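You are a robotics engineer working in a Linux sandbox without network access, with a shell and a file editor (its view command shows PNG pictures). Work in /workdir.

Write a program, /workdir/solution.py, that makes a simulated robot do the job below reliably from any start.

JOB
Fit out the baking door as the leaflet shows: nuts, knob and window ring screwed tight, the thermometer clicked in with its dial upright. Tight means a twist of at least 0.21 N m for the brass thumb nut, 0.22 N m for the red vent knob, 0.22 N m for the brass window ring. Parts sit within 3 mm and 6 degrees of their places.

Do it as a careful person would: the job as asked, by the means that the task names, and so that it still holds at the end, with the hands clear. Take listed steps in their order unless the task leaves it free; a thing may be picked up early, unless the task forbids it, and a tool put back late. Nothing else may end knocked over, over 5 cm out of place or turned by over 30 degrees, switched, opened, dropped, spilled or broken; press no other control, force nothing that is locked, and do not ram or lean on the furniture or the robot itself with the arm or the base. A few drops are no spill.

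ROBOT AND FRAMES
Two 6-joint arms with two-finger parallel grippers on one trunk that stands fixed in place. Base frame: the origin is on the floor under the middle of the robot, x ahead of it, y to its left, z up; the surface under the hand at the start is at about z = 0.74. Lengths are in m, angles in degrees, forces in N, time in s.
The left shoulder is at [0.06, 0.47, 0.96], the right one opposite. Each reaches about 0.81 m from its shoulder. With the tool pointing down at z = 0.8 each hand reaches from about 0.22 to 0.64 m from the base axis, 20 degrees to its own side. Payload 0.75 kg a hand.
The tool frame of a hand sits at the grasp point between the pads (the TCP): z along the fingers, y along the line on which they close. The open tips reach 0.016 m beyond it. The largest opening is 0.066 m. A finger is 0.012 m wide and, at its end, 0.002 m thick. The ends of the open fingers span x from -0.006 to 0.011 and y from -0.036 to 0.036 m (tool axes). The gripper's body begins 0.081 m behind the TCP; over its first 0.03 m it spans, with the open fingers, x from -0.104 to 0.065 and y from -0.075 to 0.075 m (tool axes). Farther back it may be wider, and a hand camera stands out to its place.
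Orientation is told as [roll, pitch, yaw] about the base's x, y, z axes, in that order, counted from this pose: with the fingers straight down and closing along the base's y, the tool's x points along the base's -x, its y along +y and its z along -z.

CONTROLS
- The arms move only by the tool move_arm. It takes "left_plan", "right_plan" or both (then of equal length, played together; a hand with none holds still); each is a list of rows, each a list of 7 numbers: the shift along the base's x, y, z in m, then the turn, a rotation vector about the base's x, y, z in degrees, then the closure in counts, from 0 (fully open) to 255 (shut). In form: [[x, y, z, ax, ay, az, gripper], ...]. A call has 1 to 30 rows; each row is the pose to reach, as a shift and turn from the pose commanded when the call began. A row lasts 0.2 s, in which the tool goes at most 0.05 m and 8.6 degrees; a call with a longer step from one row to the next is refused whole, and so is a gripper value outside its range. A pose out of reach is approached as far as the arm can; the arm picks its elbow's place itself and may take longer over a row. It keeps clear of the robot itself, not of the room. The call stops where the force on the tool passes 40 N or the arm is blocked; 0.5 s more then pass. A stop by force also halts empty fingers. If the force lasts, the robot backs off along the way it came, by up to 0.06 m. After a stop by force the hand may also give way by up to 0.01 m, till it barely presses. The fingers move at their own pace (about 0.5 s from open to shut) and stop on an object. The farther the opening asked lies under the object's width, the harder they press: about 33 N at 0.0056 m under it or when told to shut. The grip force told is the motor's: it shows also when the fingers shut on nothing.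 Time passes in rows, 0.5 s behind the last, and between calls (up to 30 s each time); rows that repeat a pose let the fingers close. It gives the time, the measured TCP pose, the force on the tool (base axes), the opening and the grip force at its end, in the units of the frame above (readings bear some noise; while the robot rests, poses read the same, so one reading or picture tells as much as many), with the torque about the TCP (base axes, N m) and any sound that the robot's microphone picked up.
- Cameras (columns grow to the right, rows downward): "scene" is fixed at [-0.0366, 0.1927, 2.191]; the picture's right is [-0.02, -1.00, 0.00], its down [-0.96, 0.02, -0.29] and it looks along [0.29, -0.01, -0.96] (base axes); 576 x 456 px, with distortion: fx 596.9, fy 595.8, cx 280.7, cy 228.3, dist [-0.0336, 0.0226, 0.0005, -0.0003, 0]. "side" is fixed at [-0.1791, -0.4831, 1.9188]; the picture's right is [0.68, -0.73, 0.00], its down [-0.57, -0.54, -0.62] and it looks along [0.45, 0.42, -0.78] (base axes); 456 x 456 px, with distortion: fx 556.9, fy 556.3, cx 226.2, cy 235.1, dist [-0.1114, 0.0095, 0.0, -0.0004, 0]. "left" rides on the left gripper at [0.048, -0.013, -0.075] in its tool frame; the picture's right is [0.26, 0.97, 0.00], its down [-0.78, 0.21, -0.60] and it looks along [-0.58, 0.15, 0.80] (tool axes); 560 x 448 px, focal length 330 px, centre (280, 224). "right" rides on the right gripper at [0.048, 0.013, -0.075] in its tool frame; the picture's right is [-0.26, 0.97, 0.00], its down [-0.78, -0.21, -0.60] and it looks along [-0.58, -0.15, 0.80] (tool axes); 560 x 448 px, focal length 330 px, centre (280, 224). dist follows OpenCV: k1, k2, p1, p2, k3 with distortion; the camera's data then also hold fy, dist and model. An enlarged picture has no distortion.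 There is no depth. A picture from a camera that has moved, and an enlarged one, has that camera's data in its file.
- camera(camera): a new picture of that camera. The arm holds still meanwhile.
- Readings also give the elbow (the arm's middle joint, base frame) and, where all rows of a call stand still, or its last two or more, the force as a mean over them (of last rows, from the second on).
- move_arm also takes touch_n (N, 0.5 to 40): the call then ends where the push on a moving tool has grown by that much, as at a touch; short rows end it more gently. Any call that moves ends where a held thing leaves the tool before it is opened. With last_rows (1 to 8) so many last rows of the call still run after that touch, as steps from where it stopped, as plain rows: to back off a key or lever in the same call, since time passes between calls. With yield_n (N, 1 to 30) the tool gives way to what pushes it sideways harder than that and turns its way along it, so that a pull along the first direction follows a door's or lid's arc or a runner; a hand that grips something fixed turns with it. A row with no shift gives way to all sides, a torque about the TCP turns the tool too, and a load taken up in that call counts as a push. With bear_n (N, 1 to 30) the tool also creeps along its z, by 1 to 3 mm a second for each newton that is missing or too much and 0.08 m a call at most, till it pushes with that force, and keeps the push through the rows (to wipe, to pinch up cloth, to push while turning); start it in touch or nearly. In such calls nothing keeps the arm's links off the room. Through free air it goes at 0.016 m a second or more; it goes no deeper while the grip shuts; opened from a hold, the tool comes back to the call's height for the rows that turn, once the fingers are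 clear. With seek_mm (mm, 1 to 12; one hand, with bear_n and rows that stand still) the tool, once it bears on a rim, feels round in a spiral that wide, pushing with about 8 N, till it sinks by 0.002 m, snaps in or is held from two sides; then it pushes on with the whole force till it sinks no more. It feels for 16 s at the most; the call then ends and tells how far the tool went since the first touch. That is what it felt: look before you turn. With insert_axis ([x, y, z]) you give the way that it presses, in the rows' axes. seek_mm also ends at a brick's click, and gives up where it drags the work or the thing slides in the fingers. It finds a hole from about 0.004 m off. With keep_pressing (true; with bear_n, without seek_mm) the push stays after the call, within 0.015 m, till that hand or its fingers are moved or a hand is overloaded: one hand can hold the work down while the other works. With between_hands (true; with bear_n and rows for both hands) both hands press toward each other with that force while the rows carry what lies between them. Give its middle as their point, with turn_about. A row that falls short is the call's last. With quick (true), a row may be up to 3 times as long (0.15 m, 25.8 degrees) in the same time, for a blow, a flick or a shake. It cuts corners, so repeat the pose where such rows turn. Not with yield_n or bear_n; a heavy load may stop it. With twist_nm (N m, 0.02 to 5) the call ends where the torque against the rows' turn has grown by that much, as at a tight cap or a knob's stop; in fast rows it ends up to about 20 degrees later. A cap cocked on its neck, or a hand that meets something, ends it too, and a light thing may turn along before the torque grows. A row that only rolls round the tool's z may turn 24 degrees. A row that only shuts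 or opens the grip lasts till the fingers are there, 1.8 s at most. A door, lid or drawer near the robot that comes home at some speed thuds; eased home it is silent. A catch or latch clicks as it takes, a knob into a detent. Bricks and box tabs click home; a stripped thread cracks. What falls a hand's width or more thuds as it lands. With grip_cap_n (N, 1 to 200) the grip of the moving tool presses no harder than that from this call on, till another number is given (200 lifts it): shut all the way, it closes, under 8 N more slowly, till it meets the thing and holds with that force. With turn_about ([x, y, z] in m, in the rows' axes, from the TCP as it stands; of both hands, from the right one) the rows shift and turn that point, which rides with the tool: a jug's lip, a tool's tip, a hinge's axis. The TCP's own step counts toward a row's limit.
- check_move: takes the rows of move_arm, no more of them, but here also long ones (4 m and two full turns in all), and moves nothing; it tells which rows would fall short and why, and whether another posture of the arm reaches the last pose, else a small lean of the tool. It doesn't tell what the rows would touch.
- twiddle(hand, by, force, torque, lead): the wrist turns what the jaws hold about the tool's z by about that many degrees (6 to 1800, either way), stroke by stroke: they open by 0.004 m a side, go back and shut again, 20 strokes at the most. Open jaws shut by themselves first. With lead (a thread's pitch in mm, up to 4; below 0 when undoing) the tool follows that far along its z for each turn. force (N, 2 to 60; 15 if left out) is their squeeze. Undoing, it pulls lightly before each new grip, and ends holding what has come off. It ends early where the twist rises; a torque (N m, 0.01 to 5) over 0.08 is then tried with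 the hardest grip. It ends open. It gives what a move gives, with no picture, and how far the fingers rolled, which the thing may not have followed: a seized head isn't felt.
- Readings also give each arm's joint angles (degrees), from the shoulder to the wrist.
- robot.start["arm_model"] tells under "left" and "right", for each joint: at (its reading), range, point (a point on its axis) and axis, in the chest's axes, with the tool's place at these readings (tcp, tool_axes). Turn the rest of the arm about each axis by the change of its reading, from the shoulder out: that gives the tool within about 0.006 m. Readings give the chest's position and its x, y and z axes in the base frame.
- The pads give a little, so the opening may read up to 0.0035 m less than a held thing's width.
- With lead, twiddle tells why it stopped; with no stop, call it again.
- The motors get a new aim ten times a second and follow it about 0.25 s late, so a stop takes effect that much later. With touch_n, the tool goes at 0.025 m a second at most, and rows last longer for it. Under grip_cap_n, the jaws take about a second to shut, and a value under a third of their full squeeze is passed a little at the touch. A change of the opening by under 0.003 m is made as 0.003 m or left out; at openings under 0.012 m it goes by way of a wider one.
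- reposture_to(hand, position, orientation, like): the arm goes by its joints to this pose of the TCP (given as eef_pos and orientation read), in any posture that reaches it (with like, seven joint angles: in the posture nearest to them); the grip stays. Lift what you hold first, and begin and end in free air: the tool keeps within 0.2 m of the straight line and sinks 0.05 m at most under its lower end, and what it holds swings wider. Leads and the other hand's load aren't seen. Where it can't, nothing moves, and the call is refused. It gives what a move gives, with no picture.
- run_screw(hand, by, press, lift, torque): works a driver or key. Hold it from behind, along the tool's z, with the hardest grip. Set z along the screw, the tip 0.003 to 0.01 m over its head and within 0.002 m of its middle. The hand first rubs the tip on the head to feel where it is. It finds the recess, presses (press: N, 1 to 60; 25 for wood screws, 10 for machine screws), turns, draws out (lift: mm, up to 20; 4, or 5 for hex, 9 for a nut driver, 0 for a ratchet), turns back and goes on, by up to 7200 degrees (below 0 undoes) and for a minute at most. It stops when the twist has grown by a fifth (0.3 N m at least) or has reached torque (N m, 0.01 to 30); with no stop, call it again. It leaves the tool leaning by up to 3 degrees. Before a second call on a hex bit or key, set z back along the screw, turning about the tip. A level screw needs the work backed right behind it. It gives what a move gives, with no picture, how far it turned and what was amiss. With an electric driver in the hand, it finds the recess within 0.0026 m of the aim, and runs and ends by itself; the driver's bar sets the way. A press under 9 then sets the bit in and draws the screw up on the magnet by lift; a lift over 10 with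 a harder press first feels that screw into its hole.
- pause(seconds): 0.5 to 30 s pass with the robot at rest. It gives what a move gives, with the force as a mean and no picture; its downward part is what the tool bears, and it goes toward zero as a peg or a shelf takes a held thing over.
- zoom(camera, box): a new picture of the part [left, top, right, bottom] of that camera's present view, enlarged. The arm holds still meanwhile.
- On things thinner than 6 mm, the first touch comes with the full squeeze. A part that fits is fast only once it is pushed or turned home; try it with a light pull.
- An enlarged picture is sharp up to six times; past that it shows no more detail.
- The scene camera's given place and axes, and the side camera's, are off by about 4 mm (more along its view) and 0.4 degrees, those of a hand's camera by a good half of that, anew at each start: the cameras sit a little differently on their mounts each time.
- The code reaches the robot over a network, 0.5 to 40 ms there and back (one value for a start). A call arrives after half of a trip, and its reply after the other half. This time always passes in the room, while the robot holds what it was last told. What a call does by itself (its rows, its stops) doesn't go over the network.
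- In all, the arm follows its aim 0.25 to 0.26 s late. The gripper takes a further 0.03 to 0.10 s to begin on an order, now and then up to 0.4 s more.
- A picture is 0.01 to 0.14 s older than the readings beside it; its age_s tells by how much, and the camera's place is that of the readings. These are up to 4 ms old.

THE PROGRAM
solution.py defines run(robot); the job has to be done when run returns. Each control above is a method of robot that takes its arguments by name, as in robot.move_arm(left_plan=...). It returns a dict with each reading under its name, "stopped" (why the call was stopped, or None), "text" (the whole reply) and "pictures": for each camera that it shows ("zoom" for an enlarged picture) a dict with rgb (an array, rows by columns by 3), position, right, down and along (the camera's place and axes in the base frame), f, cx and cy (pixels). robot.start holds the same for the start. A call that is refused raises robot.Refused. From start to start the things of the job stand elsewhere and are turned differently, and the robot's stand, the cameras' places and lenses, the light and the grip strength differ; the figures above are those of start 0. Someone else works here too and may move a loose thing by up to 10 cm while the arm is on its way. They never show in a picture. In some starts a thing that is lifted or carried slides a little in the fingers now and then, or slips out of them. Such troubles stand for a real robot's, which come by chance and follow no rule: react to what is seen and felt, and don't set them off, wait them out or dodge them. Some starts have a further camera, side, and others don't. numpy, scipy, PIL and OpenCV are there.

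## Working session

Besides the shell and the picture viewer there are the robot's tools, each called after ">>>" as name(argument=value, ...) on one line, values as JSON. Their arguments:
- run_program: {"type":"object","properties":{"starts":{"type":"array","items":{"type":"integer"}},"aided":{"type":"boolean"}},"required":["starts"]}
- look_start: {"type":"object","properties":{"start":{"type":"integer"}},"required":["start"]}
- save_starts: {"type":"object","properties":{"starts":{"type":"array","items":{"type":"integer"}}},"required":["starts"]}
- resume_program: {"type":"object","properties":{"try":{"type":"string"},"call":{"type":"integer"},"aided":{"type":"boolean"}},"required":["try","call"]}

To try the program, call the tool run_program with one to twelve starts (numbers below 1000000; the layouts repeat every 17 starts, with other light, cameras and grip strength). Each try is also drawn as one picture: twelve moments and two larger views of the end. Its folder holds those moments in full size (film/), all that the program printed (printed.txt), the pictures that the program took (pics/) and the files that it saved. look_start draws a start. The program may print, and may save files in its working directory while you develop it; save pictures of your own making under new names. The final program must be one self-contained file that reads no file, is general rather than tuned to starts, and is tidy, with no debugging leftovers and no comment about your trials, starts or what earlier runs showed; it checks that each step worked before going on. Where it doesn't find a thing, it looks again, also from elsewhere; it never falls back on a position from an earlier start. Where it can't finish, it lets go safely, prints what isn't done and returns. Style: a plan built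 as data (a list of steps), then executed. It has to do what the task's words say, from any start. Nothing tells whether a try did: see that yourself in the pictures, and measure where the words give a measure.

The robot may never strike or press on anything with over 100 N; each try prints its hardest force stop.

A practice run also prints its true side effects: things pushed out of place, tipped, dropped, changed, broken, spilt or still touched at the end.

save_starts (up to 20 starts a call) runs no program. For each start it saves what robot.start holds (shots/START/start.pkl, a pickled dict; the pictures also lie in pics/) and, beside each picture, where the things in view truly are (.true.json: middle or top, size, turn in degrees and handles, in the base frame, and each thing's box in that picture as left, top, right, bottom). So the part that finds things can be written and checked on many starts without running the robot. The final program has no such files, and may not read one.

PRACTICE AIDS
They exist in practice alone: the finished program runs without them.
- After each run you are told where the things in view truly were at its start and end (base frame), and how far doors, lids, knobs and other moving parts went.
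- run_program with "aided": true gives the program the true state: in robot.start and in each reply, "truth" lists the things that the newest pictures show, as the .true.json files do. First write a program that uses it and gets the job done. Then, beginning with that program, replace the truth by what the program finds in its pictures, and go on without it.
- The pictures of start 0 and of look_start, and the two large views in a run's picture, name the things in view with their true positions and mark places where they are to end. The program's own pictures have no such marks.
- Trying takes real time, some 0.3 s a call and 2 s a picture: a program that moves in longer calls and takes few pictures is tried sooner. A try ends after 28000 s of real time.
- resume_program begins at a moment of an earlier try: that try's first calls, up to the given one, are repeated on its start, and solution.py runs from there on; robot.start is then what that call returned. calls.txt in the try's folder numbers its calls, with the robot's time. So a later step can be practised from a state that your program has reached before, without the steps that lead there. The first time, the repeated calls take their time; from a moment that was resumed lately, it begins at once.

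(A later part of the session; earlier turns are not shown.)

>>> run_program(starts=[3,5,2,1,7,15], aided=true)

```text
start 3: the program ran to its end; ended at 1166 s after 665 calls; force stops 3, the hardest at 44 N; side effects: none; picture: runs/013_start3/film.png
truly, at the start (base frame, m): long ceramic spacer middle [0.239, 0.455, 0.758], turned -114.0 degrees; long ceramic spacer middle [0.714, 0.367, 0.758], turned -126.0 degrees; wooden handle bar middle [0.491, 0.537, 0.751], turned -107.0 degrees; steel vent disc middle [0.3, -0.21, 0.749], turned 166.0 degrees; short brass collar middle [0.503, -0.348, 0.748], turned -85.0 degrees; round sight glass middle [0.416, -0.249, 0.746], turned -12.0 degrees; stepped ceramic bush middle [0.686, -0.171, 0.754], turned 99.0 degrees; brass thumb nut middle [0.404, 0.583, 0.748], turned -167.0 degrees; brass thumb nut middle [0.242, 0.362, 0.748], turned 50.0 degrees; red vent knob middle [0.42, -0.342, 0.75], turned -10.0 degrees; brass window ring middle [0.409, -0.173, 0.752], turned 164.0 degrees; oven thermometer middle [0.352, 0.455, 0.767], turned -10.0 degrees; baking door middle [0.395, 0.09, 0.791], turned -90.0 degrees; leaflet middle [0.697, 0.116, 0.873], turned -93.0 degrees
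truly, at the end (base frame, m): long ceramic spacer middle [0.239, 0.455, 0.758], turned -114.0 degrees; long ceramic spacer middle [0.714, 0.367, 0.758], turned -126.0 degrees; wooden handle bar middle [0.491, 0.537, 0.751], turned -107.0 degrees; steel vent disc middle [0.3, -0.21, 0.749], turned 166.0 degrees; short brass collar middle [0.503, -0.348, 0.748], turned -85.0 degrees; round sight glass middle [0.475, 0.026, 0.79], turned 33.0 degrees; brass thumb nut middle [0.404, 0.583, 0.748], turned -167.0 degrees; brass thumb nut middle [0.242, 0.362, 0.748], turned 50.0 degrees; red vent knob middle [0.42, -0.342, 0.75], turned -10.0 degrees; brass window ring middle [0.475, 0.025, 0.789], turned -65.0 degrees; oven thermometer middle [0.475, 0.155, 0.777], turned -91.0 degrees; red sealing ring middle [0.35, -0.98, 0.755], turned -90.0 degrees
665 calls 4401 s ['fit thermometer: the thermometer is not where it was', 'click thermometer: the left arm stopped in row 3 (left hand): the force on the ', 'click thermometer: the left arm stopped in row 5 (left hand): the force on the ', 'click thermometer: the left arm stopped in row 5 (left hand): the force on the ']

start 5: the program ran to its end; ended at 1623 s after 932 calls; force stops 1, the hardest at 53 N; side effects: none; picture: runs/013_start5/film.png
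truly, at the start (base frame, m): long ceramic spacer middle [0.578, 0.36, 0.758], turned -153.0 degrees; long ceramic spacer middle [0.379, 0.36, 0.758], turned 69.0 degrees; wooden handle bar middle [0.484, 0.448, 0.751], turned 84.0 degrees; steel vent disc middle [0.277, -0.38, 0.749], turned 85.0 degrees; short brass collar middle [0.534, -0.159, 0.748], turned 113.0 degrees; round sight glass middle [0.585, -0.191, 0.746], turned 171.0 degrees; stepped ceramic bush middle [0.344, -0.249, 0.754], turned -3.0 degrees; brass thumb nut middle [0.25, 0.497, 0.748], turned -144.0 degrees; brass thumb nut middle [0.561, 0.471, 0.748], turned 7.0 degrees; red vent knob middle [0.272, -0.204, 0.75], turned -17.0 degrees; brass window ring middle [0.595, -0.329, 0.752], turned 63.0 degrees; oven thermometer middle [0.395, 0.623, 0.767], turned 89.0 degrees; baking door middle [0.395, 0.09, 0.791], turned -90.0 degrees
truly, at the end (base frame, m): long ceramic spacer middle [0.578, 0.36, 0.758], turned -153.0 degrees; long ceramic spacer middle [0.379, 0.36, 0.758], turned 69.0 degrees; wooden handle bar middle [0.484, 0.448, 0.751], turned 84.0 degrees; steel vent disc middle [0.277, -0.38, 0.749], turned 85.0 degrees; short brass collar middle [0.534, -0.159, 0.748], turned 113.0 degrees; round sight glass middle [0.473, 0.028, 0.79], turned -170.0 degrees; stepped ceramic bush middle [0.472, 0.159, 0.774], turned 42.0 degrees; brass thumb nut middle [0.25, 0.497, 0.748], turned -144.0 degrees; brass thumb nut middle [0.561, 0.471, 0.748], turned 7.0 degrees; red vent knob middle [0.272, -0.204, 0.75], turned -17.0 degrees; brass window ring middle [0.473, 0.029, 0.788], turned 147.0 degrees; oven thermometer middle [0.472, 0.159, 0.777], turned -74.0 degrees; red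 sealing ring middle [0.35, -0.98, 0.755], turned -90.0 degrees
932 calls 6446 s ['screw window ring: the window ring is not tight', 'click thermometer: the dial cannot be read', 'click thermometer: the dial cannot be read', 'click thermometer: the left arm stopped in row 3 (left hand): the force on the ']

start 2: the program ran to its end; ended at 942 s after 542 calls; force stops 1, the hardest at 40 N; side effects: none; picture: runs/013_start2/film.png
truly, at the start (base frame, m): long ceramic spacer middle [0.238, 0.305, 0.758], turned -58.0 degrees; long ceramic spacer middle [0.272, 0.477, 0.758], turned 20.0 degrees; wooden handle bar middle [0.532, 0.283, 0.751], turned 13.0 degrees; steel vent disc middle [0.326, -0.281, 0.749], turned 71.0 degrees; short brass collar middle [0.474, -0.384, 0.748], turned 152.0 degrees; round sight glass middle [0.579, -0.417, 0.746], turned 169.0 degrees; stepped ceramic bush middle [0.367, -0.414, 0.754], turned 152.0 degrees; brass thumb nut middle [0.419, 0.485, 0.748], turned 54.0 degrees; brass thumb nut middle [0.374, 0.294, 0.748], turned 63.0 degrees; red vent knob middle [0.616, -0.114, 0.75], turned 154.0 degrees; brass window ring middle [0.455, -0.218, 0.752], turned 83.0 degrees; oven thermometer middle [0.453, 0.382, 0.767], turned -139.0 degrees; baking door middle [0.395, 0.04, 0.791], turned -90.0 degrees
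truly, at the end (base frame, m): long ceramic spacer middle [0.39, -0.022, 0.79], turned 52.0 degrees; long ceramic spacer middle [0.379, 0.128, 0.79], turned -22.0 degrees; wooden handle bar middle [0.385, 0.052, 0.819], turned -85.0 degrees; steel vent disc middle [0.326, -0.281, 0.749], turned 71.0 degrees; short brass collar middle [0.474, -0.384, 0.748], turned 152.0 degrees; round sight glass middle [0.579, -0.417, 0.746], turned 169.0 degrees; stepped ceramic bush middle [0.367, -0.414, 0.754], turned 152.0 degrees; brass thumb nut middle [0.39, -0.022, 0.839], turned 71.0 degrees; brass thumb nut middle [0.378, 0.128, 0.838], turned 44.0 degrees; red vent knob middle [0.616, -0.114, 0.75], turned 154.0 degrees; brass window ring middle [0.455, -0.218, 0.752], turned 83.0 degrees; oven thermometer middle [0.453, 0.382, 0.767], turned -139.0 degrees
542 calls 3900 s ['screw left thumb nut: the left arm stopped in row 3 (left hand): the held thing le', 'screw left thumb nut: the left arm stopped in row 2 (left hand): the held thing le', 'screw left thumb nut: the left arm stopped in row 3 (left hand): the held thing le', 'screw right thumb nut: the right arm stopped in row 1 (right hand): the force on th', 'screw right thumb nut: the right arm stopped in row 7 (right hand): the held thing ', 'screw right thumb nut: the fingers did not close on the thumb nut']

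start 1: the program ran to its end; ended at 1066 s after 631 calls; force stops 0; side effects: door shutter is still touched; picture: runs/013_start1/film.png
truly, at the start (base frame, m): long ceramic spacer middle [0.606, 0.132, 0.758], turned 67.0 degrees; long ceramic spacer middle [0.261, 0.433, 0.758], turned -8.0 degrees; wooden handle bar middle [0.293, 0.626, 0.751], turned 88.0 degrees; steel vent disc middle [0.333, -0.091, 0.749], turned 98.0 degrees; short brass collar middle [0.238, -0.078, 0.748], turned -43.0 degrees; round sight glass middle [0.602, -0.035, 0.746], turned -69.0 degrees; stepped ceramic bush middle [0.503, -0.067, 0.754], turned 64.0 degrees; brass thumb nut middle [0.344, 0.45, 0.748], turned -171.0 degrees; brass thumb nut middle [0.395, 0.522, 0.748], turned 132.0 degrees; red vent knob middle [0.337, -0.295, 0.75], turned -106.0 degrees; brass window ring middle [0.426, -0.19, 0.752], turned 7.0 degrees; oven thermometer middle [0.41, 0.666, 0.767], turned 82.0 degrees; baking door middle [0.395, 0.19, 0.791], turned -90.0 degrees
truly, at the end (base frame, m): long ceramic spacer middle [0.387, 0.1, 0.79], turned 33.0 degrees; long ceramic spacer middle [0.396, 0.25, 0.79], turned -24.0 degrees; wooden handle bar middle [0.391, 0.175, 0.819], turned 87.0 degrees; steel vent disc middle [0.296, -0.136, 0.749], turned 96.0 degrees; short brass collar middle [0.238, -0.078, 0.748], turned -43.0 degrees; round sight glass middle [0.602, -0.035, 0.746], turned -69.0 degrees; stepped ceramic bush middle [0.503, -0.067, 0.754], turned 64.0 degrees; brass thumb nut middle [0.396, 0.25, 0.838], turned 113.0 degrees; brass thumb nut middle [0.388, 0.101, 0.838], turned 109.0 degrees; red vent knob middle [0.337, -0.295, 0.75],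 turned -106.0 degrees; brass window ring middle [0.426, -0.19, 0.752], turned 7.0 degrees; oven thermometer middle [0.41, 0.666, 0.767], turned 82.0 degrees; baking door middle [0.407, 0.175, 0.791], turned -93.0 degrees; red sealing ring middle [0.35, -0.88, 0.755], turned -90.0 degrees
631 calls 4371 s ['screw left thumb nut: the fingers did not close on the thumb nut', 'screw left thumb nut: the left arm stopped in row 1 (left hand): the held thing le', 'screw left thumb nut: the left arm stopped in row 3 (left hand): the held thing le', 'screw right thumb nut: the left arm stopped in row 3 (left hand): the held thing le', 'screw right thumb nut: the left arm stopped in row 3 (left hand): the held thing le', 'screw right thumb nut: the fingers did not close on the thumb nut', 'fit vent disc: the vent disc is not where it was', 'fit vent disc: the fingers did not close on the vent disc', 'fit vent disc: the fingers did not close on the vent disc']

start 7: the program ran to its end; ended at 764 s after 449 calls; force stops 0; side effects: door bezel is still touched; picture: runs/013_start7/film.png
truly, at the start (base frame, m): long ceramic spacer middle [0.247, 0.277, 0.758], turned 31.0 degrees; long ceramic spacer middle [0.393, 0.249, 0.758], turned -92.0 degrees; wooden handle bar middle [0.602, 0.335, 0.751], turned 168.0 degrees; steel vent disc middle [0.6, -0.323, 0.749], turned -100.0 degrees; short brass collar middle [0.23, -0.478, 0.748], turned -135.0 degrees; round sight glass middle [0.471, -0.308, 0.746], turned -123.0 degrees; stepped ceramic bush middle [0.62, -0.142, 0.754], turned 80.0 degrees; brass thumb nut middle [0.297, 0.239, 0.748], turned -164.0 degrees; brass thumb nut middle [0.544, 0.412, 0.748], turned -24.0 degrees; red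 vent knob middle [0.463, -0.469, 0.75], turned 68.0 degrees; brass window ring middle [0.375, -0.265, 0.752], turned 172.0 degrees; oven thermometer middle [0.382, 0.319, 0.767], turned 96.0 degrees; baking door middle [0.395, -0.01, 0.791], turned -90.0 degrees; leaflet middle [0.758, -0.033, 0.873], turned -90.0 degrees
truly, at the end (base frame, m): long ceramic spacer middle [0.247, 0.277, 0.758], turned 31.0 degrees; long ceramic spacer middle [0.393, 0.249, 0.758], turned -92.0 degrees; wooden handle bar middle [0.602, 0.335, 0.751], turned 168.0 degrees; steel vent disc middle [0.288, -0.027, 0.781], turned -96.0 degrees; short brass collar middle [0.287, -0.028, 0.798], turned -21.0 degrees; round sight glass middle [0.459, -0.112, 0.79], turned -98.0 degrees; stepped ceramic bush middle [0.473, 0.018, 0.774], turned 88.0 degrees; brass thumb nut middle [0.297, 0.239, 0.748], turned -164.0 degrees; brass thumb nut middle [0.544, 0.412, 0.748], turned -24.0 degrees; red vent knob middle [0.288, -0.028, 0.816], turned 120.0 degrees; brass window ring middle [0.46, -0.111, 0.788], turned 166.0 degrees; oven thermometer middle [0.382, 0.319, 0.767], turned 96.0 degrees; baking door middle [0.387, -0.038, 0.791], turned -96.0 degrees; leaflet middle [0.758, -0.033, 0.873], turned -90.0 degrees
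ion.py", line 1712, in recover
    arm.relax()
    ~~~~~~~~~^^
  File "solution.py", line 810, in relax
    self.send([self.q])
    ~~~~~~~~~^^^^^^^^^^
  File "solution.py", line 783, in send
    self.follow(poses, **options)
    ~~~~~~~~~~~^^^^^^^^^^^^^^^^^^
  File "solution.py", line 770, in follow
    raise Trouble(f"the {self.side} arm {reply['stopped']}")
<run_path>.Trouble: the left arm stopped in row 1 (right hand): the held thing left the tool; the commanded pose is now the measured one

449 calls 3035 s ['screw window ring: the right arm stopped in row 14 (right hand): the held thing', 'screw window ring: the right arm stopped in row 3 (right hand): the held thing ', 'screw window ring: the right arm stopped in row 1 (right hand): the held thing ']

start 15: the program ran to its end; ended at 440 s after 243 calls; force stops 0; side effects: none; picture: runs/013_start15/film.png
truly, at the start (base frame, m): long ceramic spacer middle [0.292, 0.308, 0.758], turned -17.0 degrees; long ceramic spacer middle [0.453, 0.266, 0.758], turned -146.0 degrees; wooden handle bar middle [0.491, 0.48, 0.751], turned -61.0 degrees; steel vent disc middle [0.35, -0.228, 0.749], turned 146.0 degrees; short brass collar middle [0.448, -0.308, 0.748], turned 147.0 degrees; round sight glass middle [0.49, -0.36, 0.746], turned 177.0 degrees; stepped ceramic bush middle [0.365, -0.335, 0.754], turned -154.0 degrees; brass thumb nut middle [0.523, 0.284, 0.748], turned -63.0 degrees; brass thumb nut middle [0.625, 0.428, 0.748], turned -152.0 degrees; red vent knob middle [0.661, -0.301, 0.75], turned 112.0 degrees; brass window ring middle [0.503, -0.229, 0.752], turned 15.0 degrees; oven thermometer middle [0.323, 0.528, 0.767], turned 132.0 degrees; baking door middle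 [0.445, 0.04, 0.791], turned -90.0 degrees; leaflet middle [0.772, 0.123, 0.873], turned -86.0 degrees
truly, at the end (base frame, m): long ceramic spacer middle [0.292, 0.308, 0.758], turned -17.0 degrees; long ceramic spacer middle [0.453, 0.266, 0.758], turned -146.0 degrees; wooden handle bar middle [0.491, 0.48, 0.751], turned -61.0 degrees; steel vent disc middle [0.345, 0.041, 0.781], turned 180.0 degrees; round sight glass middle [0.49, -0.36, 0.746], turned 177.0 degrees; stepped ceramic bush middle [0.365, -0.335, 0.754], turned -154.0 degrees; brass thumb nut middle [0.523, 0.284, 0.748], turned -63.0 degrees; brass thumb nut middle [0.625, 0.428, 0.748], turned -152.0 degrees; red vent knob middle [0.345, 0.04, 0.816], turned 153.0 degrees; brass window ring middle [0.503, -0.229, 0.752], turned 15.0 degrees; oven thermometer middle [0.323, 0.528, 0.767], turned 132.0 degrees; red sealing ring middle [0.4, -1.03, 0.755], turned -90.0 degrees
243 calls 1390 s []
```

```bash
cd /workdir && grep -n "=====\|TROUBLE\|lowered\|seated\|take\|turning\|needle" runs/013_start15/dev.txt | cut -c1-150; sed -n '/===== screw/,$p' runs/013_start15/dev.txt | cut -c1-190 | head -90
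```

```text
3:[2 2] ===== survey  0 real 3
7:[13 14] ===== calibrate left 0 real 43
20:[29 65] ===== calibrate right 0 real 139
34:[48 120] ===== fit vent disc 0 real 261
35:[48 120] take vent disc right 345 8 0 [ 356.55 -220.74  740.  ] tilt 0
59:[76 165] lowered -0.9 miss [ 0.16 -0.36  0.94] [ 0.04 -0.16  0.08]
61:[80 168] locate sight_seated vent disc share 0.89 n 214 sc 0.48 d [ 0.29  0.65  0.35  0.07 -0.07 -0.25] tilt 0.1 T [(array([-100.,    0.,   41.]), 
62:[80 168] seated vent disc True -0.6
63:[80 168] ===== fit collar 0 real 407
64:[80 168] take collar right 30 8 0 [ 454.53 -300.33  740.  ] tilt 0
88:[105 204] lowered -0.3 miss [-0.34 -0.63  0.35] [-0.33  0.38  0.22]
90:[109 208] locate sight_seated collar share 0.61 n 66 sc 0.66 d [ 0.11  0.57 -0.13  0.01  0.02 -0.  ] tilt 0.0 T [(array([-100.,    0.,   58.]), 177
91:[109 208] seated collar True -0.5
92:[109 208] ===== fit vent knob 0 real 509
93:[109 208] take vent knob right 15 16 0 [ 668.26 -292.58  740.  ] tilt 0
114:[131 240] lowered 8.2 miss [-0.1  -0.52 -8.2 ] [-0.55  0.18  0.12]
116:[135 243] locate sight_seated vent knob share 0.83 n 91 sc 0.53 d [-0.2  -0.69  0.96  0.07 -0.15 -0.  ] tilt 0.2 T [(array([-100.,    0.,   84.]),
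117:[135 243] seated vent knob True 9.2
118:[135 243] ===== screw vent knob 0 real 611
119:[135 243] turning left 100 0 325
123:[141 263] locate sight_seated vent knob share 0.84 n 92 sc 0.40 d [ 0.07 -0.64 -0.03 -0.04  0.03  0.  ] tilt 0.1 T [(array([-100.,    0.,   84.]),
124:[141 263] seated vent knob True 9.1
132:[152 282] locate sight_seated vent knob share 0.83 n 91 sc 0.42 d [ 0.19 -0.61 -1.66  0.04  0.12 -0.  ] tilt 0.1 T [(array([-100.,    0.,   83.]),
133:[152 282] seated vent knob True 7.5
142:[167 308] locate sight_seated vent knob share 0.92 n 100 sc 0.44 d [ 0.2  -0.58 -1.23  0.03  0.13 -0.  ] tilt 0.1 T [(array([-100.,    0.,   82.])
143:[167 308] seated vent knob True 6.2
151:[180 330] locate sight_seated vent knob share 0.93 n 101 sc 0.44 d [ 0.17 -0.6  -1.14  0.03  0.11 -0.  ] tilt 0.1 T [(array([-100.,    0.,   81.])
152:[180 330] seated vent knob True 5.1
160:[195 355] locate sight_seated vent knob share 0.90 n 98 sc 0.45 d [ 0.22 -0.56 -0.93  0.    0.12 -0.  ] tilt 0.1 T [(array([-100.,    0.,   79.]),
161:[195 355] seated vent knob True 4.2
169:[209 382] locate sight_seated vent knob share 0.91 n 99 sc 0.43 d [ 0.14 -0.57 -1.1  -0.01  0.04 -0.  ] tilt 0.0 T [(array([-100.,    0.,   78.]),
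170:[209 382] seated vent knob True 3.1
178:[222 402] locate sight_seated vent knob share 0.91 n 99 sc 0.51 d [ 0.2  -0.62 -1.14  0.04  0.11 -0.  ] tilt 0.1 T [(array([-100.,    0.,   77.]),
179:[222 402] seated vent knob True 1.9
193:[241 430] locate sight_seated vent knob share 0.76 n 83 sc 0.63 d [ 0.17 -0.13 -0.71  0.01  0.15 -0.01] tilt 0.1 T [(array([-100.,    0.,   76.]),
194:[241 430] seated vent knob True 1.2
195:[241 430] ===== clear_for  0 real 1367
[135 243] ===== screw vent knob 0 real 611
[135 243] turning left 100 0 325
[137 254]   swing r 1 q [-80.   1.  95.  -3.  82.  -3.] miss [-0.19 -0.38  1.49 -0.4   0.13 -0.16]
[139 263]   swing l 1 q [ -57.   36.   71.    0.   70. -164.] miss [-0.95  1.73 -0.85  0.31  0.39  0.03]
[140 263] door left True [ 0.45 -0.52 -0.41  0.01  0.04  0.04]
[141 263] locate sight_seated vent knob share 0.84 n 92 sc 0.40 d [ 0.07 -0.64 -0.03 -0.04  0.03  0.  ] tilt 0.1 T [(array([-100.,    0.,   84.]), 161.0, 0)]
[141 263] seated vent knob True 9.1
[142 264]   glide l z 859.1 miss [ 0.29 -0.91  1.2  -0.08 -0.06  0.14] w 49.9
[144 268]   settle [ 0.17 -0.12 -0.42] [-0.18 -0.08  0.14] q [ -57.   37.   73.   -0.   67. -164.]
[145 270]   slide [  0.08  -0.06 -19.42] went [  0.51  -0.77 -19.55  -0.07  -0.12  -0.01] F [-0.2 -1.6  4.4]
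[146 272]   shut (12,) w 35.5 10.2 went [-0.83  0.38 -1.17  0.    0.32 -0.01]
[147 275]   turn 110 2 twist 0.049 lead 0.55 miss [0.69 0.08 4.12] [-0.01 -0.29 -0.4 ] F [ 4.3 -8.6 10.2] w 35.5
[148 279]   turn 220 2 twist 0.053 lead 0.22 miss [0.63 0.12 6.34] [ 0.07 -0.35 -0.15] F [ 4.3 -7.  10.9] w 35.1
[149 281]   turn 325 2 twist 0.009 lead 0.88 miss [0.82 0.35 8.66] [ 0.18 -0.29 -0.79] F [ 0.2 -1.   6.1] w 34.7
[152 282] locate sight_seated vent knob share 0.83 n 91 sc 0.42 d [ 0.19 -0.61 -1.66  0.04  0.12 -0.  ] tilt 0.1 T [(array([-100.,    0.,   83.]), -152.0, 0)]
[152 282] seated vent knob True 7.5
[155 287]   turn 0 None twist 0.016 lead -0.57 miss [0.8  1.42 6.15] [ 0.48 -0.2  -0.22] F [ 0.8 -2.  -0.5] w 50.3
[156 288]   glide l z 838.5 miss [-0.71  1.66 -0.7   0.13 -0.08 -0.24] w 50.3
[158 291]   glide l z 838.5 miss [ 0.38 -0.24 -0.35 -0.18 -0.09  0.15] w 50.3
[160 295]   settle [0.06 0.14 0.94] [0.28 0.15 0.25] q [ -57.   39.   75.   -0.   63. -164.]
[161 297]   shut (12,) w 34.7 9.8 went [-0.52  0.19 -1.08  0.04  0.22  0.19]
[162 301]   turn 110 2 twist 0.078 lead 0.51 miss [ 0.66 -0.03  3.43] [ 0.3  -0.11 -0.39] F [-1.4  1.7  7.6] w 34.7
[163 304]   turn 220 0 twist 0.073 lead 0.32 miss [ 0.58 -0.01  3.84] [ 0.37 -0.15 -0.26] F [ 1.7 -2.2  4.9] w 34.7
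[164 307]   turn 325 0 twist 0.053 lead 0.32 miss [0.54 0.01 4.96] [ 0.44  0.   -0.19] F [-2.3  3.1  3.2] w 34.3
[167 308] locate sight_seated vent knob share 0.92 n 100 sc 0.44 d [ 0.2  -0.58 -1.23  0.03  0.13 -0.  ] tilt 0.1 T [(array([-100.,    0.,   82.]), -117.0, 0)]
[167 308] seated vent knob True 6.2
[170 313]   turn 0 None twist 0.023 lead -0.39 miss [0.3  0.51 2.95] [0.5  0.1  0.26] F [-0.6  0.7 -1.4] w 50.3
[171 314]   glide l z 837.2 miss [-1.3   1.27 -0.57  0.36  0.19 -0.15] w 50.3
[173 318]   settle [ 0.01  0.49 -0.44] [ 0.52  0.35 -0.15] q [ -57.   39.   75.   -0.   63. -164.]
[174 320]   shut (12,) w 35.1 9.8 went [-0.61 -0.01 -1.3  -0.04  0.11 -0.21]
[175 323]   turn 110 0 twist 0.028 lead 0.56 miss [1.06 0.21 1.45] [ 0.51  0.19 -0.48] F [-3.5  4.3  5.1] w 35.1
[176 325]   turn 220 0 twist 0.089 lead 1.19 miss [ 0.43 -0.42  2.05] [ 0.41  0.31 -1.07] F [-0.7 -0.7  2.8] w 35.1
[177 329]   turn 325 0 twist 0.047 lead 0.22 miss [0.34 0.35 2.69] [ 0.69  0.32 -0.18] F [ 4.6 -7.   8.4] w 35.1
[180 330] locate sight_seated vent knob share 0.93 n 101 sc 0.44 d [ 0.17 -0.6  -1.14  0.03  0.11 -0.  ] tilt 0.1 T [(array([-100.,    0.,   81.]), -83.0, 0)]
[180 330] seated vent knob True 5.1
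[183 335]   turn 0 None twist 0.035 lead -0.60 miss [-0.42  1.2   0.2 ] [0.9  0.53 0.44] F [-1.4  2.9 -0.3] w 49.9
[184 336]   glide l z 836.1 miss [-1.01  1.56 -0.94  0.18  0.12  0.15] w 49.9
[188 344]   settle [ 0.42  0.35 -0.81] [0.34 0.28 0.15] q [ -57.   39.   75.    0.   63. -164.]
[189 346]   shut (12,) w 35.5 9.5 went [-0.11 -0.11 -1.42 -0.09 -0.04  0.2 ]
[190 349]   turn 110 0 twist 0.115 lead 0.70 miss [ 1.02 -0.02  1.91] [ 0.41  0.31 -0.68] F [-3.4  5.2  4.3] w 35.5
[191 351]   turn 220 0 twist 0.064 lead 0.82 miss [ 0.37 -0.39  2.73] [ 0.51  0.26 -0.97] F [ 0.8 -1.3  3.5] w 35.5
[192 354]   turn 325 0 twist 0.006 lead 0.34 miss [0.5  0.27 3.25] [ 0.7   0.2  -0.58] F [ 1.6 -2.4  4.9] w 35.5
[195 355] locate sight_seated vent knob share 0.90 n 98 sc 0.45 d [ 0.22 -0.56 -0.93  0.    0.12 -0.  ] tilt 0.1 T [(array([-100.,    0.,   79.]), -46.0, 0)]
[195 355] seated vent knob True 4.2
[198 360]   turn 0 None twist 0.054 lead -0.24 miss [-0.48  0.76  0.94] [ 0.71  0.41 -0.25] F [ 0.4  0.1 -0.3] w 50.3
[199 361]   glide l z 835.2 miss [-0.8   1.17 -0.76  0.17  0.13  0.05] w 50.3
[202 367]   settle [-0.29 -0.15 -0.02] [0.31 0.37 0.24] q [ -57.   39.   75.    0.   63. -164.]
[203 369]   shut (12,) w 35.5 10.1 went [-1.1   0.19 -1.96  0.16  0.16 -0.21]
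[204 372]   turn 110 0 twist 0.060 lead 0.35 miss [0.49 0.1  2.48] [0.43 0.17 0.02] F [ 2.7 -4.   8.1] w 35.5
[205 376]   turn 220 0 twist 0.012 lead 0.45 miss [0.72 0.44 3.1 ] [ 0.58  0.09 -0.16] F [ 2.3 -2.1  7.6] w 35.5
[206 380]   turn 325 0 twist 0.067 lead 0.46 miss [ 1.05 -0.29  3.67] [ 0.44  0.   -0.18] F [-1.1  3.1  5.8] w 35.5
[209 382] locate sight_seated vent knob share 0.91 n 99 sc 0.43 d [ 0.14 -0.57 -1.1  -0.01  0.04 -0.  ] tilt 0.0 T [(array([-100.,    0.,   78.]), -10.0, 0)]
[209 382] seated vent knob True 3.1
[212 386]   turn 0 None twist -0.023 lead -0.63 miss [0.61 0.55 2.  ] [0.6  0.12 0.46] F [-2.1  3.3 -1.8] w 50.3
[213 388]   glide l z 834.1 miss [-0.78  1.09 -0.61  0.46  0.21 -0.05] w 50.3
[215 391]   settle [0.23 0.38 0.19] [ 0.42  0.33 -0.35] q [ -57.   39.   75.    0.   62. -164.]
[216 393]   shut (12,) w 35.1 10.4 went [-0.22  0.19 -0.7  -0.03  0.1  -0.11]
[217 397]   turn 110 0 twist 0.071 lead 0.84 miss [0.88 0.02 1.69] [ 0.5   0.21 -0.98] F [ 1.8 -2.1  6.2] w 34.7
[218 398]   turn 220 0 twist 0.087 lead 0.96 miss [ 0.59 -0.25  2.31] [ 0.59  0.23 -1.17] F [ 2.7 -3.2  4.5] w 34.7
[219 401]   turn 325 0 twist 0.050 lead 0.34 miss [0.38 0.29 3.04] [ 0.76  0.28 -0.58] F [ 0.9 -1.5  6.6] w 34.7
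[222 402] locate sight_seated vent knob share 0.91 n 99 sc 0.51 d [ 0.2  -0.62 -1.14  0.04  0.11 -0.  ] tilt 0.1 T [(array([-100.,    0.,   77.]), 28.0, 0)]
[222 402] seated vent knob True 1.9
[225 407]   turn 0 None twist 0.002 lead -0.49 miss [-0.48  1.31 -0.27] [ 0.91  0.45 -0.05] F [-2.5  4.7 -1.6] w 49.9
[226 408]   glide l z 832.9 miss [-1.81  1.27 -1.38  0.2   0.37 -0.36] w 49.9
[228 412]   settle [0.3  0.22 0.11] [ 0.2   0.37 -0.26] q [ -57.   39.   75.    0.   62. -164.]
[229 414]   shut (12,) w 34.7 9.7 went [-0.32  0.29 -1.3  -0.03  0.1  -0.11]
[230 416]   turn 45 0 twist 0.020 lead 0.25 miss [ 0.37 -0.22  1.93] [ 0.35  0.25 -0.36] F [ 3.2 -4.6  8.2] w 34.7
[231 418]   turn 90 0 twist 0.060 lead 0.43 miss [ 0.28 -0.19  2.45] [ 0.45  0.24 -0.6 ] F [ 1.5 -2.7  7.6] w 34.7
[232 419]   turn 135 0 twist 0.002 lead 0.74 miss [0.67 0.24 2.76] [ 0.56  0.27 -0.87] F [-0.8  2.4  3.3] w 34.7
[233 421]   turn 180 0 twist 0.074 lead 0.63 miss [0.8  0.37 3.18] [ 0.66  0.21 -0.84] F [ 2.3 -4.8  7. ] w 34.7
[234 423]   turn 225 0 twist 0.148 lead 1.13 miss [0.82 0.06 3.36] [ 0.59  0.15 -1.36] F [-2.1  2.9  5.4] w 34.7
[235 424]   turn 270 0 twist 0.188 lead 1.43 miss [-0.12 -0.31  3.98] [ 0.7   0.06 -1.9 ] F [-0.2 -0.3  4.2] w 35.5
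[236 425]   turn 285 0 twist 0.211 lead 0.79 miss [-3.66  0.43  4.  ] [ 1.24  0.4  -1.56] F [ 1.2 -0.9 -0.2] w 34.7
[237 427]   turn 300 0 twist 0.383 lead 1.33 miss [-7.87  2.42  3.87] [ 2.02  0.98 -2.3 ] F [  6.8 -10.6   2.5] w 33.1
[240 430]   glide l z 879.3 miss [-0.7   2.19 -0.85  0.1   0.1  -0.14] w 49.9
[241 430] locate sight_seated vent knob share 0.76 n 83 sc 0.63 d [ 0.17 -0.13 -0.71  0.01  0.15 -0.01] tilt 0.1 T [(array([-100.,    0.,   76.]), 153.0, 0)]
[241 430] seated vent knob True 1.2
[241 430] ===== clear_for  0 real 1367
[243 440]   swing l 1 q [80. -2. 98. -1. 80. -5.] miss [ 0.69  0.75  2.17 -0.07  0.18  0.12]
```

```bash
cd /workdir && sed -n '/===== screw window/,$p' runs/013_start7/dev.txt | grep -v "^  File\|^    " | cut -c1-175 | head -48; echo; sed -n '/===== screw left/,$p' runs/013_start2/dev.txt | cut -c1-175 | grep -v "glide\|settle\|locate" | head -60
```

```text
[311 530] ===== screw window ring 0 real 1833
[311 530] turning right 210 0 325
[312 532]   glide r z 882.5 miss [-0.6  -0.2  -1.81 -0.29  0.26 -0.03] w 65.6
[314 539]   swing r 1 q [  43.   50.   45.    1.   83. -165.] miss [-0.82 -0.47 -0.13  0.14  0.09 -0.12]
[315 540]   glide r z 843.0 miss [ 0.4  -0.07 -0.26  0.03  0.04  0.03] w 65.6
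[316 540] door right True [ 0.1   0.29 -0.29  0.08 -0.17 -0.04]
[317 540] locate sight_seated window ring share 0.75 n 169 sc 0.46 d [ 0.13 -0.22 -0.1   0.1   0.04 -0.  ] tilt 0.1 T [(array([ 81., -63.,  53.]), -170.0, 0)]
[317 540] seated window ring True 5.9
[318 542]   glide r z 829.9 miss [ 0.3  -0.27  1.22  0.22 -0.2   0.05] w 65.6
[320 545]   settle [-0.28  0.33  0.34] [ 0.04 -0.08 -0.06] q [  43.   52.   51.    1.   75. -165.]
[321 547]   slide [ -0.14   0.16 -21.66] went [  0.61   0.77 -21.22   0.11  -0.17  -0.03] F [3.6 2.7 3.9]
[322 548]   glide r z 807.9 miss [ 0.53 -1.12 -0.22 -0.25 -0.01 -0.04] w 65.6
[324 552]   glide r z 807.9 miss [-0.79  0.77 -0.65  0.06  0.05 -0.03] w 65.6
[326 555]   settle [ 0.15 -0.18  0.78] [-0.22  0.35 -0.15] q [  43.   54.   53.    1.   72. -165.]
[327 557]   shut (12,) w 55.8 10.1 went [-0.57 -1.   -2.85 -0.36  0.03 -0.11]
[328 561]   turn 110 2 twist 0.106 lead 0.81 miss [ 0.84 -3.68  8.91] [-0.41  0.69 -0.92] F [16.5 16.5  6.2] w 54.8
[329 565]   turn 220 2 twist 0.094 lead 0.43 miss [-1.92  0.77 12.36] [ 0.08  0.88 -0.37] F [-3.6 -7.7  5.8] w 54.8
[330 568]   turn 325 2 twist 0.044 lead 0.56 miss [ 0.68  1.92 17.23] [ 0.24  0.45 -0.47] F [5.7 6.  8.7] w 54.8
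[333 570] locate sight_seated window ring share 0.84 n 169 sc 0.46 d [ 0.26  0.02 -2.04 -0.15  0.22 -0.  ] tilt 0.3 T [(array([ 81., -63.,  52.]), -126.0, 0)]
[333 570] seated window ring True 3.8
[336 575]   turn 0 None twist -0.001 lead -0.73 miss [ 1.39  2.26 15.07] [0.31 0.42 0.21] F [-4.4 -3.9 -0.4] w 65.8
[337 576]   glide r z 805.8 miss [-0.   -0.53 -0.79  0.01  0.14 -0.14] w 65.8
[339 580]   glide r z 805.8 miss [ 0.91 -0.74  1.72 -0.08  0.09 -0.15] w 65.8
[340 581]   settle [ 0.22  0.27 -0.89] [-0.03 -0.   -0.14] q [  43.   54.   52.    1.   72. -165.]
[341 583]   shut (12,) w 55.8 10.5 went [-1.28 -0.89 -4.95 -0.33  0.4  -0.  ]
[342 587]   turn 110 2 twist 0.115 lead 0.45 miss [ 1.87 -1.88 10.01] [-0.    0.05 -0.64] F [1.8 1.6 0.1] w 54.8
[343 591]   turn 220 0 twist 0.085 lead 0.39 miss [-2.41  2.28 12.1 ] [ 0.2   0.44 -0.26] F [12.3 10.4  7. ] w 54.8
[344 594]   turn 325 0 twist 0.070 lead 0.65 miss [ 1.75  4.17 15.31] [ 0.74 -0.36 -0.57] F [-5.1 -5.6  7.2] w 54.8
[347 596] locate sight_seated window ring share 0.69 n 139 sc 0.59 d [-0.16 -1.13 -0.7   0.38 -0.33 -0.03] tilt 0.5 T [(array([ 81., -64.,  50.]), -81.0, 0)]
[347 596] seated window ring True 3.1
[350 601]   turn 0 None twist -0.028 lead -0.73 miss [ 1.52  3.85 14.03] [ 0.65 -0.21  0.13] F [-6.4 -7.2 -1.6] w 65.8
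[351 602]   glide r z 805.1 miss [-0.5  -0.95 -1.28 -0.03 -0.   -0.23] w 65.8
[353 606]   glide r z 805.1 miss [ 2.11  1.37  5.07  0.21 -0.44  0.15] w 65.8
[355 610]   settle [-0.57  0.02 -0.07] [-0.11 -0.04  0.16] q [  43.   54.   52.    1.   72. -165.]
[356 611]   shut (12,) w 55.6 9.1 went [ 0.42 -1.08 -2.67 -0.27  0.08 -0.  ]
[357 615]   turn 110 0 twist 0.117 lead 0.65 miss [0.69 4.21 5.62] [ 0.69 -0.46 -0.33] F [-1.7 -2.5  5.6] w 55.2
[358 619]   turn 220 0 twist 0.032 lead 0.52 miss [4.66 1.6  9.03] [ 0.48 -0.74 -0.44] F [ 8.3 10.2  6.3] w 55.0
[359 623]   turn 325 0 twist 0.030 lead 0.50 miss [ 0.51  0.97 10.82] [-0.07  0.05 -0.27] F [11.7  8.1  1.7] w 54.8
[362 624] locate sight_seated window ring share 0.32 n 64 sc 0.63 d [-0.14 -0.76 -0.42  0.03 -0.14 -0.02] tilt 0.1 T [(array([ 80., -64.,  49.]), -36.0, 0)]
[362 624] seated window ring False 3.1
[365 629]   turn 0 None twist 0.042 lead -0.39 miss [ 0.82  1.19 10.11] [-0.03 -0.    0.12] F [-5.6 -4.  -0.3] w 65.8
[366 630]   glide r z 805.1 miss [-0.68  0.05 -1.47 -0.13  0.39 -0.25] w 65.8
[368 633]   glide r z 805.1 miss [ 1.4   0.88  1.08  0.21 -0.22 -0.04] w 65.8
[370 637]   settle [-0.45  0.05 -0.73] [ 0.4  -0.35 -0.11] q [  43.   55.   51.    1.   73. -165.]
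[371 639]   shut (12,) w 55.6 9.7 went [ 0.7  -1.49 -1.08 -0.14  0.04 -0.1 ]
[372 643]   turn 110 0 twist 0.067 lead 0.88 miss [0.78 5.93 4.95] [ 1.18 -1.   -0.42] F [-10.  -10.4   3.2] w 55.2
[373 647]   turn 220 0 twist 0.095 lead 0.45 miss [10.18  1.75 10.71] [ 1.18 -1.89 -0.53] F [ 4.5 10.2  5. ] w 54.4
[374 650]   TEXT move_arm stopped in row 14 (right hand): the held thing left the tool; the commanded pose is now the measured one |  | ['stopped in row 14 (right hand): the h

[157 283] ===== screw left thumb nut 0 real 731
[157 283] turning left 115 0 325
[159 290]   swing l 1 q [ -48.   32.   79.    4.   73. -161.] miss [ 3.13 -1.07  3.02 -0.6  -0.44  0.35]
[160 290] door left True [ 1.03 -0.08  0.03  0.06 -0.03 -0.03]
[161 290] seated left thumb nut True 8.1
[164 295]   slide [  0.11  -0.2  -15.66] went [  0.37   0.08 -15.45  -0.09  -0.     0.06] F [ 1.1 -2.1  3.1]
[165 297]   shut (12,) w 29.5 10.1 went [-1.   -0.22 -2.51  0.06  0.12 -0.08]
[166 301]   turn 110 2 twist 0.044 lead 0.45 miss [-0.33 -0.15  5.14] [ 0.2   0.04 -0.88] F [ 3.8 -3.   4.9] w 29.5
[167 305]   turn 220 2 twist 0.080 lead 0.24 miss [ 0.51 -0.45  8.17] [ 0.08 -0.22 -0.72] F [ 1.8 -2.6  5.3] w 29.5
[168 309]   turn 325 2 twist 0.044 lead 0.42 miss [ 2.9  -1.15 13.84] [-0.22 -0.67 -0.88] F [-2.4  0.8  2.1] w 26.8
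[171 311] seated left thumb nut True 7.1
[174 316]   turn 0 None twist -0.011 lead -0.58 miss [ 3.06 -1.58 12.37] [-0.38 -0.79 -0.3 ] F [-1.5  2.5 -1.6] w 43.7
[180 326]   shut (12,) w 29.3 9.5 went [-1.07  0.25 -2.52  0.12  0.47  0.02]
[181 330]   turn 110 2 twist 0.078 lead 0.76 miss [-1.18 -0.2   6.9 ] [-0.08 -0.15 -0.57] F [ 5.5 -6.6  3.7] w 28.6
[182 333]   turn 220 0 twist 0.031 lead 0.78 miss [0.98 1.94 7.36] [-0.01 -0.18 -0.3 ] F [-2.  -0.8  1.3] w 28.6
[183 335]   turn 325 0 twist 0.012 lead 0.80 miss [ 1.89 -0.65  8.83] [-0.54 -0.45 -0.31] F [-1.1  3.5  5.7] w 28.6
[186 337] seated left thumb nut True 5.7
[189 342]   turn 0 None twist 0.039 lead -0.50 miss [ 1.58 -0.56  7.12] [-0.56 -0.32  0.28] F [ 1.6 -0.8 -0.9] w 43.7
[195 352]   shut (12,) w 29.1 9.7 went [-0.66  0.09 -2.16 -0.12  0.03 -0.06]
[196 356]   turn 110 0 twist 0.056 lead 0.57 miss [0.38 0.04 2.5 ] [-0.46 -0.27 -0.22] F [ 0.5 -1.   4.3] w 29.1
[197 358]   turn 220 0 twist 0.109 lead 0.37 miss [ 0.44 -0.13  3.96] [-0.35 -0.27 -0.09] F [ 0.4 -0.5  3.4] w 28.6
[198 362]   turn 325 0 twist 0.047 lead 0.50 miss [0.09 0.18 4.43] [-0.24 -0.15 -0.21] F [-1.4  1.2  3.1] w 28.6
[201 363] seated left thumb nut True 4.9
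[204 368]   turn 0 None twist -0.009 lead -0.41 miss [-0.22  1.49  3.13] [-0.14 -0.04  0.29] F [ 2.1 -2.4 -1.1] w 43.7
[210 378]   shut (12,) w 29.3 10.4 went [-0.35  0.96 -2.43  0.12  0.45 -0.08]
[211 383]   turn 110 0 twist 0.067 lead 0.07 miss [0.37 0.16 2.73] [0.21 0.05 0.42] F [ 5.5 -7.3  7.4] w 28.8
[212 386]   turn 220 0 twist 0.047 lead 0.84 miss [0.7  0.35 3.45] [ 0.14 -0.01 -0.3 ] F [ 2.2 -2.3  5.3] w 28.6
[213 388]   turn 325 0 twist 0.057 lead 0.94 miss [0.48 0.34 3.86] [ 0.13  0.08 -0.36] F [ 4.7 -3.9  9.1] w 28.6
[216 390] seated left thumb nut True 3.6
[219 395]   turn 0 None twist 0.005 lead -0.79 miss [0.35 1.17 1.36] [0.32 0.19 0.44] F [-1.9  1.6 -1.8] w 43.7
[223 402]   shut (12,) w 29.3 10.0 went [-0.28 -0.21 -1.08 -0.04  0.08 -0.09]
[224 405]   turn 110 0 twist 0.078 lead 0.86 miss [0.45 0.23 1.81] [ 0.17  0.31 -1.01] F [-0.8  2.1  2.5] w 29.3
[225 409]   turn 220 0 twist 0.091 lead 0.86 miss [0.58 0.53 2.32] [ 0.12  0.24 -1.  ] F [ 0.6 -0.9  2.3] w 29.3
[226 411]   turn 325 0 twist 0.028 lead 0.68 miss [0.6  0.4  2.75] [ 0.01  0.22 -0.76] F [ 1.8 -1.7  3.8] w 29.3
[229 413] seated left thumb nut True 2.5
[232 418]   turn 0 None twist -0.045 lead -0.37 miss [0.25 1.04 0.97] [ 0.23  0.29 -0.46] F [ 1.9 -2.4 -0.7] w 44.2
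[236 424]   shut (12,) w 29.5 9.9 went [-0.68 -0.11 -1.38 -0.04  0.07 -0.18]
[237 426]   turn 45 0 twist 0.120 lead 0.48 miss [ 0.39 -0.12  2.42] [ 0.39  0.16 -0.44] F [-0.4  1.3  2.5] w 29.5
[238 428]   turn 90 0 twist 0.073 lead 0.40 miss [0.06 0.09 2.6 ] [ 0.48  0.23 -0.39] F [0.  0.1 6.3] w 29.5
[239 430]   turn 135 0 twist 0.058 lead 0.67 miss [0.36 0.31 2.98] [ 0.51  0.19 -0.65] F [ 1.5 -1.8  6.1] w 29.5
[240 431]   turn 180 0 twist 0.043 lead 0.86 miss [0.54 0.52 3.27] [ 0.57  0.23 -0.82] F [ 5.1 -5.9  6.8] w 29.5
[241 432]   turn 225 0 twist 0.043 lead 0.93 miss [0.31 0.33 4.05] [ 0.64  0.24 -0.96] F [-0.9  0.6  2.2] w 29.5
[242 433]   turn 270 0 twist 0.056 lead 0.91 miss [0.32 0.21 4.37] [ 0.56  0.24 -0.91] F [ 1.2 -1.7  5.3] w 29.5
[243 435]   turn 315 0 twist 0.059 lead 0.57 miss [0.33 0.   4.48] [ 0.51  0.21 -0.57] F [ 1.6 -2.1  5.4] w 29.5
[244 436]   turn 325 0 twist 0.063 lead 0.70 miss [ 0.35 -0.01  4.61] [ 0.44  0.24 -0.63] F [ 1.2 -1.1  5.7] w 29.5
[247 437] seated left thumb nut True 1.6
[250 442]   turn 0 None twist 0.032 lead -0.71 miss [0.31 0.83 2.47] [0.66 0.35 0.07] F [ 0.3 -1.5 -0.9] w 43.5
[255 451]   shut (12,) w 29.5 9.9 went [ 0.01  0.   -1.5   0.   -0.01 -0.09]
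[256 453]   turn 45 0 twist 0.066 lead 0.71 miss [ 0.56  0.51 -0.05] [ 0.1   0.44 -0.61] F [0.9 0.7 5.5] w 29.5
[257 454]   turn 90 0 twist 0.096 lead 0.89 miss [0.8  0.37 0.2 ] [-0.08  0.46 -0.67] F [-1.3  1.8  4.5] w 29.4
[258 456]   turn 135 0 twist 0.101 lead 0.70 miss [ 0.91 -0.04  0.52] [-0.13  0.41 -0.5 ] F [-2.8  2.7  3.6] w 29.4
[259 458]   turn 180 0 twist 0.015 lead 0.82 miss [ 0.74 -0.46  0.56] [-0.26  0.37 -0.62] F [-4.3  5.2  2.5] w 29.4
[260 460]   turn 225 0 twist 0.125 lead 0.50 miss [ 0.01 -1.07  0.66] [-0.25  0.38 -0.41] F [-1.6  3.4  3.4] w 28.6
[261 461]   turn 270 0 twist 0.205 lead 1.32 miss [-5.02 -2.91  1.23] [-0.06  0.87 -1.59] F [ 6.1 -1.6  0.8] w 28.5
[262 462]   turn 285 0 twist 0.228 lead 1.00 miss [-9.17 -1.91  1.11] [ 0.36  1.63 -1.29] F [ 7.4 -5.1  0.1] w 25.6
[263 464]   turn 300 0 twist 0.204 lead 0.86 miss [-12.65   1.14   0.78] [ 1.12  2.46 -1.1 ] F [ 2.8 -2.7 -0.4] w 21.5
[264 465]   turn 315 0 twist 0.212 lead 1.20 miss [-14.49   5.44   0.59] [ 1.98  3.12 -1.32] F [ 7.2 -8.4 -0.9] w 15.8
[265 466]   TEXT move_arm stopped in row 3 (left hand): the held thing left the tool; the commanded pose is now the measured one |  | ['stopped in row 3 (left hand): the held 
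[265 466] TROUBLE the left arm stopped in row 3 (left hand): the held thing left the tool; the commanded pose is now the measured one
[265 466] ===== screw left thumb nut 1 real 1657
```

```bash
cd /workdir && for s in 3 5; do echo "--- $s"; grep "=====\|TROUBLE\|lowered\|take\|turning\|needle\|put" runs/013_start$s/dev.txt | cut -c1-130 | tail -n +4; done
```

```text
--- 3
[48 124] ===== fit sight glass 0 real 279
[48 124] take sight glass right 30 0 0 [ 411.2  -257.73  740.  ] tilt 0
[58 150] put [-110. -120.   32.] yaw 30 tilt 0
[68 164] lowered -0.2 miss [-0.71 -1.8   0.21] [-1.4   0.84 -0.02]
[71 167] take sight glass left 240 16 0 [281.3  -33.87 772.  ] tilt 0
[84 198] put [ 80. -65.  44.] yaw 45 tilt 0
[96 213] lowered -0.2 miss [-0.66  0.38  0.16] [-0.23  0.12 -0.46]
[100 216] ===== fit bush 0 real 508
[100 216] take bush right 30 40 0 [ 681.48 -175.7   740.  ] tilt 0
[112 248] put [-110. -120.   32.] yaw 105 tilt 0
[122 263] lowered 0.0 miss [-0.46 -3.15 -0.04] [-0.77  0.62  0.02]
[125 267] take bush left 195 0 0 [281.3  -33.87 772.  ] tilt 0
[136 296] put [80. 65. 20.] yaw 120 tilt 0
[154 321] lowered -0.7 miss [-1.66  0.48  0.66] [ 0.82  1.04 -0.21]
[158 324] ===== fit window ring 0 real 789
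[158 324] take window ring right 315 32 0 [ 405.03 -177.27  740.  ] tilt 0
[168 348] put [ 80. -65.  37.] yaw 135 tilt 0
[188 381] lowered 3.9 miss [ 0.5   1.72 -3.89] [ 0.67  0.6  -0.9 ]
[192 384] ===== screw window ring 0 real 1030
[192 384] turning left 0 12 95
[445 841] ===== fit thermometer 0 real 3140
[445 841] take thermometer left 270 90 90 [380.96 446.09 767.  ] tilt 90
[455 862] put [-132.98   97.02   59.  ] yaw 135 tilt 90
[464 876] lowered -1.6 miss [-3.39  1.99  1.64] [ 0.48  0.9  -0.06]
[467 879] take thermometer left 270 40 0 [258.6  183.17 799.  ] tilt 90
[470 885] TROUBLE the thermometer is not where it was
[470 885] ===== fit thermometer 1 real 3305
[484 894] take thermometer left 270 40 0 [280.97 161.52 799.  ] tilt 90
[492 919] put [80. 65.  4.] yaw -45 tilt 0
[515 954] lowered 8.4 miss [-0.12  0.05 -8.36] [-0.36  0.81 -0.26]
[519 957] ===== click thermometer 0 real 3631
[519 957] turning left 120 0 320
[525 975] needle -42.42903596854083
[542 1002] needle 117.69052430818121
[553 1016] needle 125.94735862471181
[562 1027] needle 121.05147519540908
[568 1035] TROUBLE the left arm stopped in row 3 (left hand): the force on the tool passed its limit at 44 N (the readings are fro
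[568 1035] ===== click thermometer 1 real 3947
[582 1046] turning left 120 0 320
[586 1060] needle 116.6597563238661
[600 1080] needle 122.32913444791691
[609 1094] TROUBLE the left arm stopped in row 5 (left hand): the force on the tool passed its limit at 40 N (the readings are fro
[609 1094] ===== click thermometer 2 real 4154
[623 1105] turning left 125 0 325
[628 1121] needle 119.0282794262106
[642 1142] needle 120.53914605241073
[651 1154] TROUBLE the left arm stopped in row 5 (left hand): the force on the tool passed its limit at 40 N (the readings are fro
[665 1165] ===== clear_for  0 real 4401
--- 5
[50 126] ===== fit sight glass 0 real 283
[50 126] take sight glass right 30 24 0 [ 589.14 -182.35  740.  ] tilt 0
[59 141] put [ 80. -65.  44.] yaw 15 tilt 0
[72 158] lowered 1.8 miss [-0.57 -1.01 -1.82] [-1.23  0.96  0.22]
[76 162] ===== fit bush 0 real 377
[76 162] take bush right 45 0 0 [ 347.71 -238.69  740.  ] tilt 0
[85 181] put [-110. -120.   32.] yaw 15 tilt 0
[94 192] lowered -0.7 miss [-0.71 -1.43  0.67] [-0.28  0.32 -0.21]
[97 196] take bush left 270 0 0 [291.04 -20.57 772.  ] tilt 0
[108 223] put [80. 65. 20.] yaw 45 tilt 0
[122 242] lowered -0.3 miss [-1.09  0.79  0.28] [0.26 0.28 0.1 ]
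[126 245] ===== fit window ring 0 real 603
[126 245] take window ring right 345 32 0 [ 598.29 -319.87  740.  ] tilt 0
[138 272] put [ 80. -65.  37.] yaw 105 tilt 0
[152 295] lowered 8.4 miss [ 0.17 -0.47 -8.4 ] [0.19 0.13 0.41]
[156 298] ===== screw window ring 0 real 762
[156 298] turning left 10 12 115
[531 992] TROUBLE the window ring is not tight
[531 992] ===== screw window ring 1 real 3975
[546 1005] turning left 10 12 60
[772 1377] ===== fit thermometer 0 real 5705
[772 1377] take thermometer left 270 88 0 [406.46 666.26 767.  ] tilt 90
[781 1397] put [-87.98 142.98  59.  ] yaw 45 tilt 90
[790 1413] lowered -2.1 miss [0.06 0.01 2.07] [ 0.23  0.21 -0.05]
[793 1416] take thermometer left 270 48 0 [312.68 243.7  799.  ] tilt 90
[802 1432] put [80. 65.  4.] yaw -45 tilt 0
[824 1464] lowered 8.5 miss [ 2.42  1.02 -8.47] [ 0.56  0.73 -1.55]
[828 1467] ===== click thermometer 0 real 5993
[828 1467] turning left 120 0 325
[834 1485] TROUBLE the dial cannot be read
[834 1485] ===== click thermometer 1 real 6030
[849 1499] turning left 120 0 325
[854 1516] needle -97.58423102951292
[867 1538] needle 118.29537690711616
[877 1551] TROUBLE the dial cannot be read
[877 1551] ===== click thermometer 2 real 6212
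[892 1563] turning left 120 0 325
[897 1580] needle 128.7227749424267
[909 1597] needle 121.3251900514871
[918 1611] TROUBLE the left arm stopped in row 3 (left hand): the force on the tool passed its limit at 53 N (the readings are fro
[932 1622] ===== clear_for  0 real 6446
```

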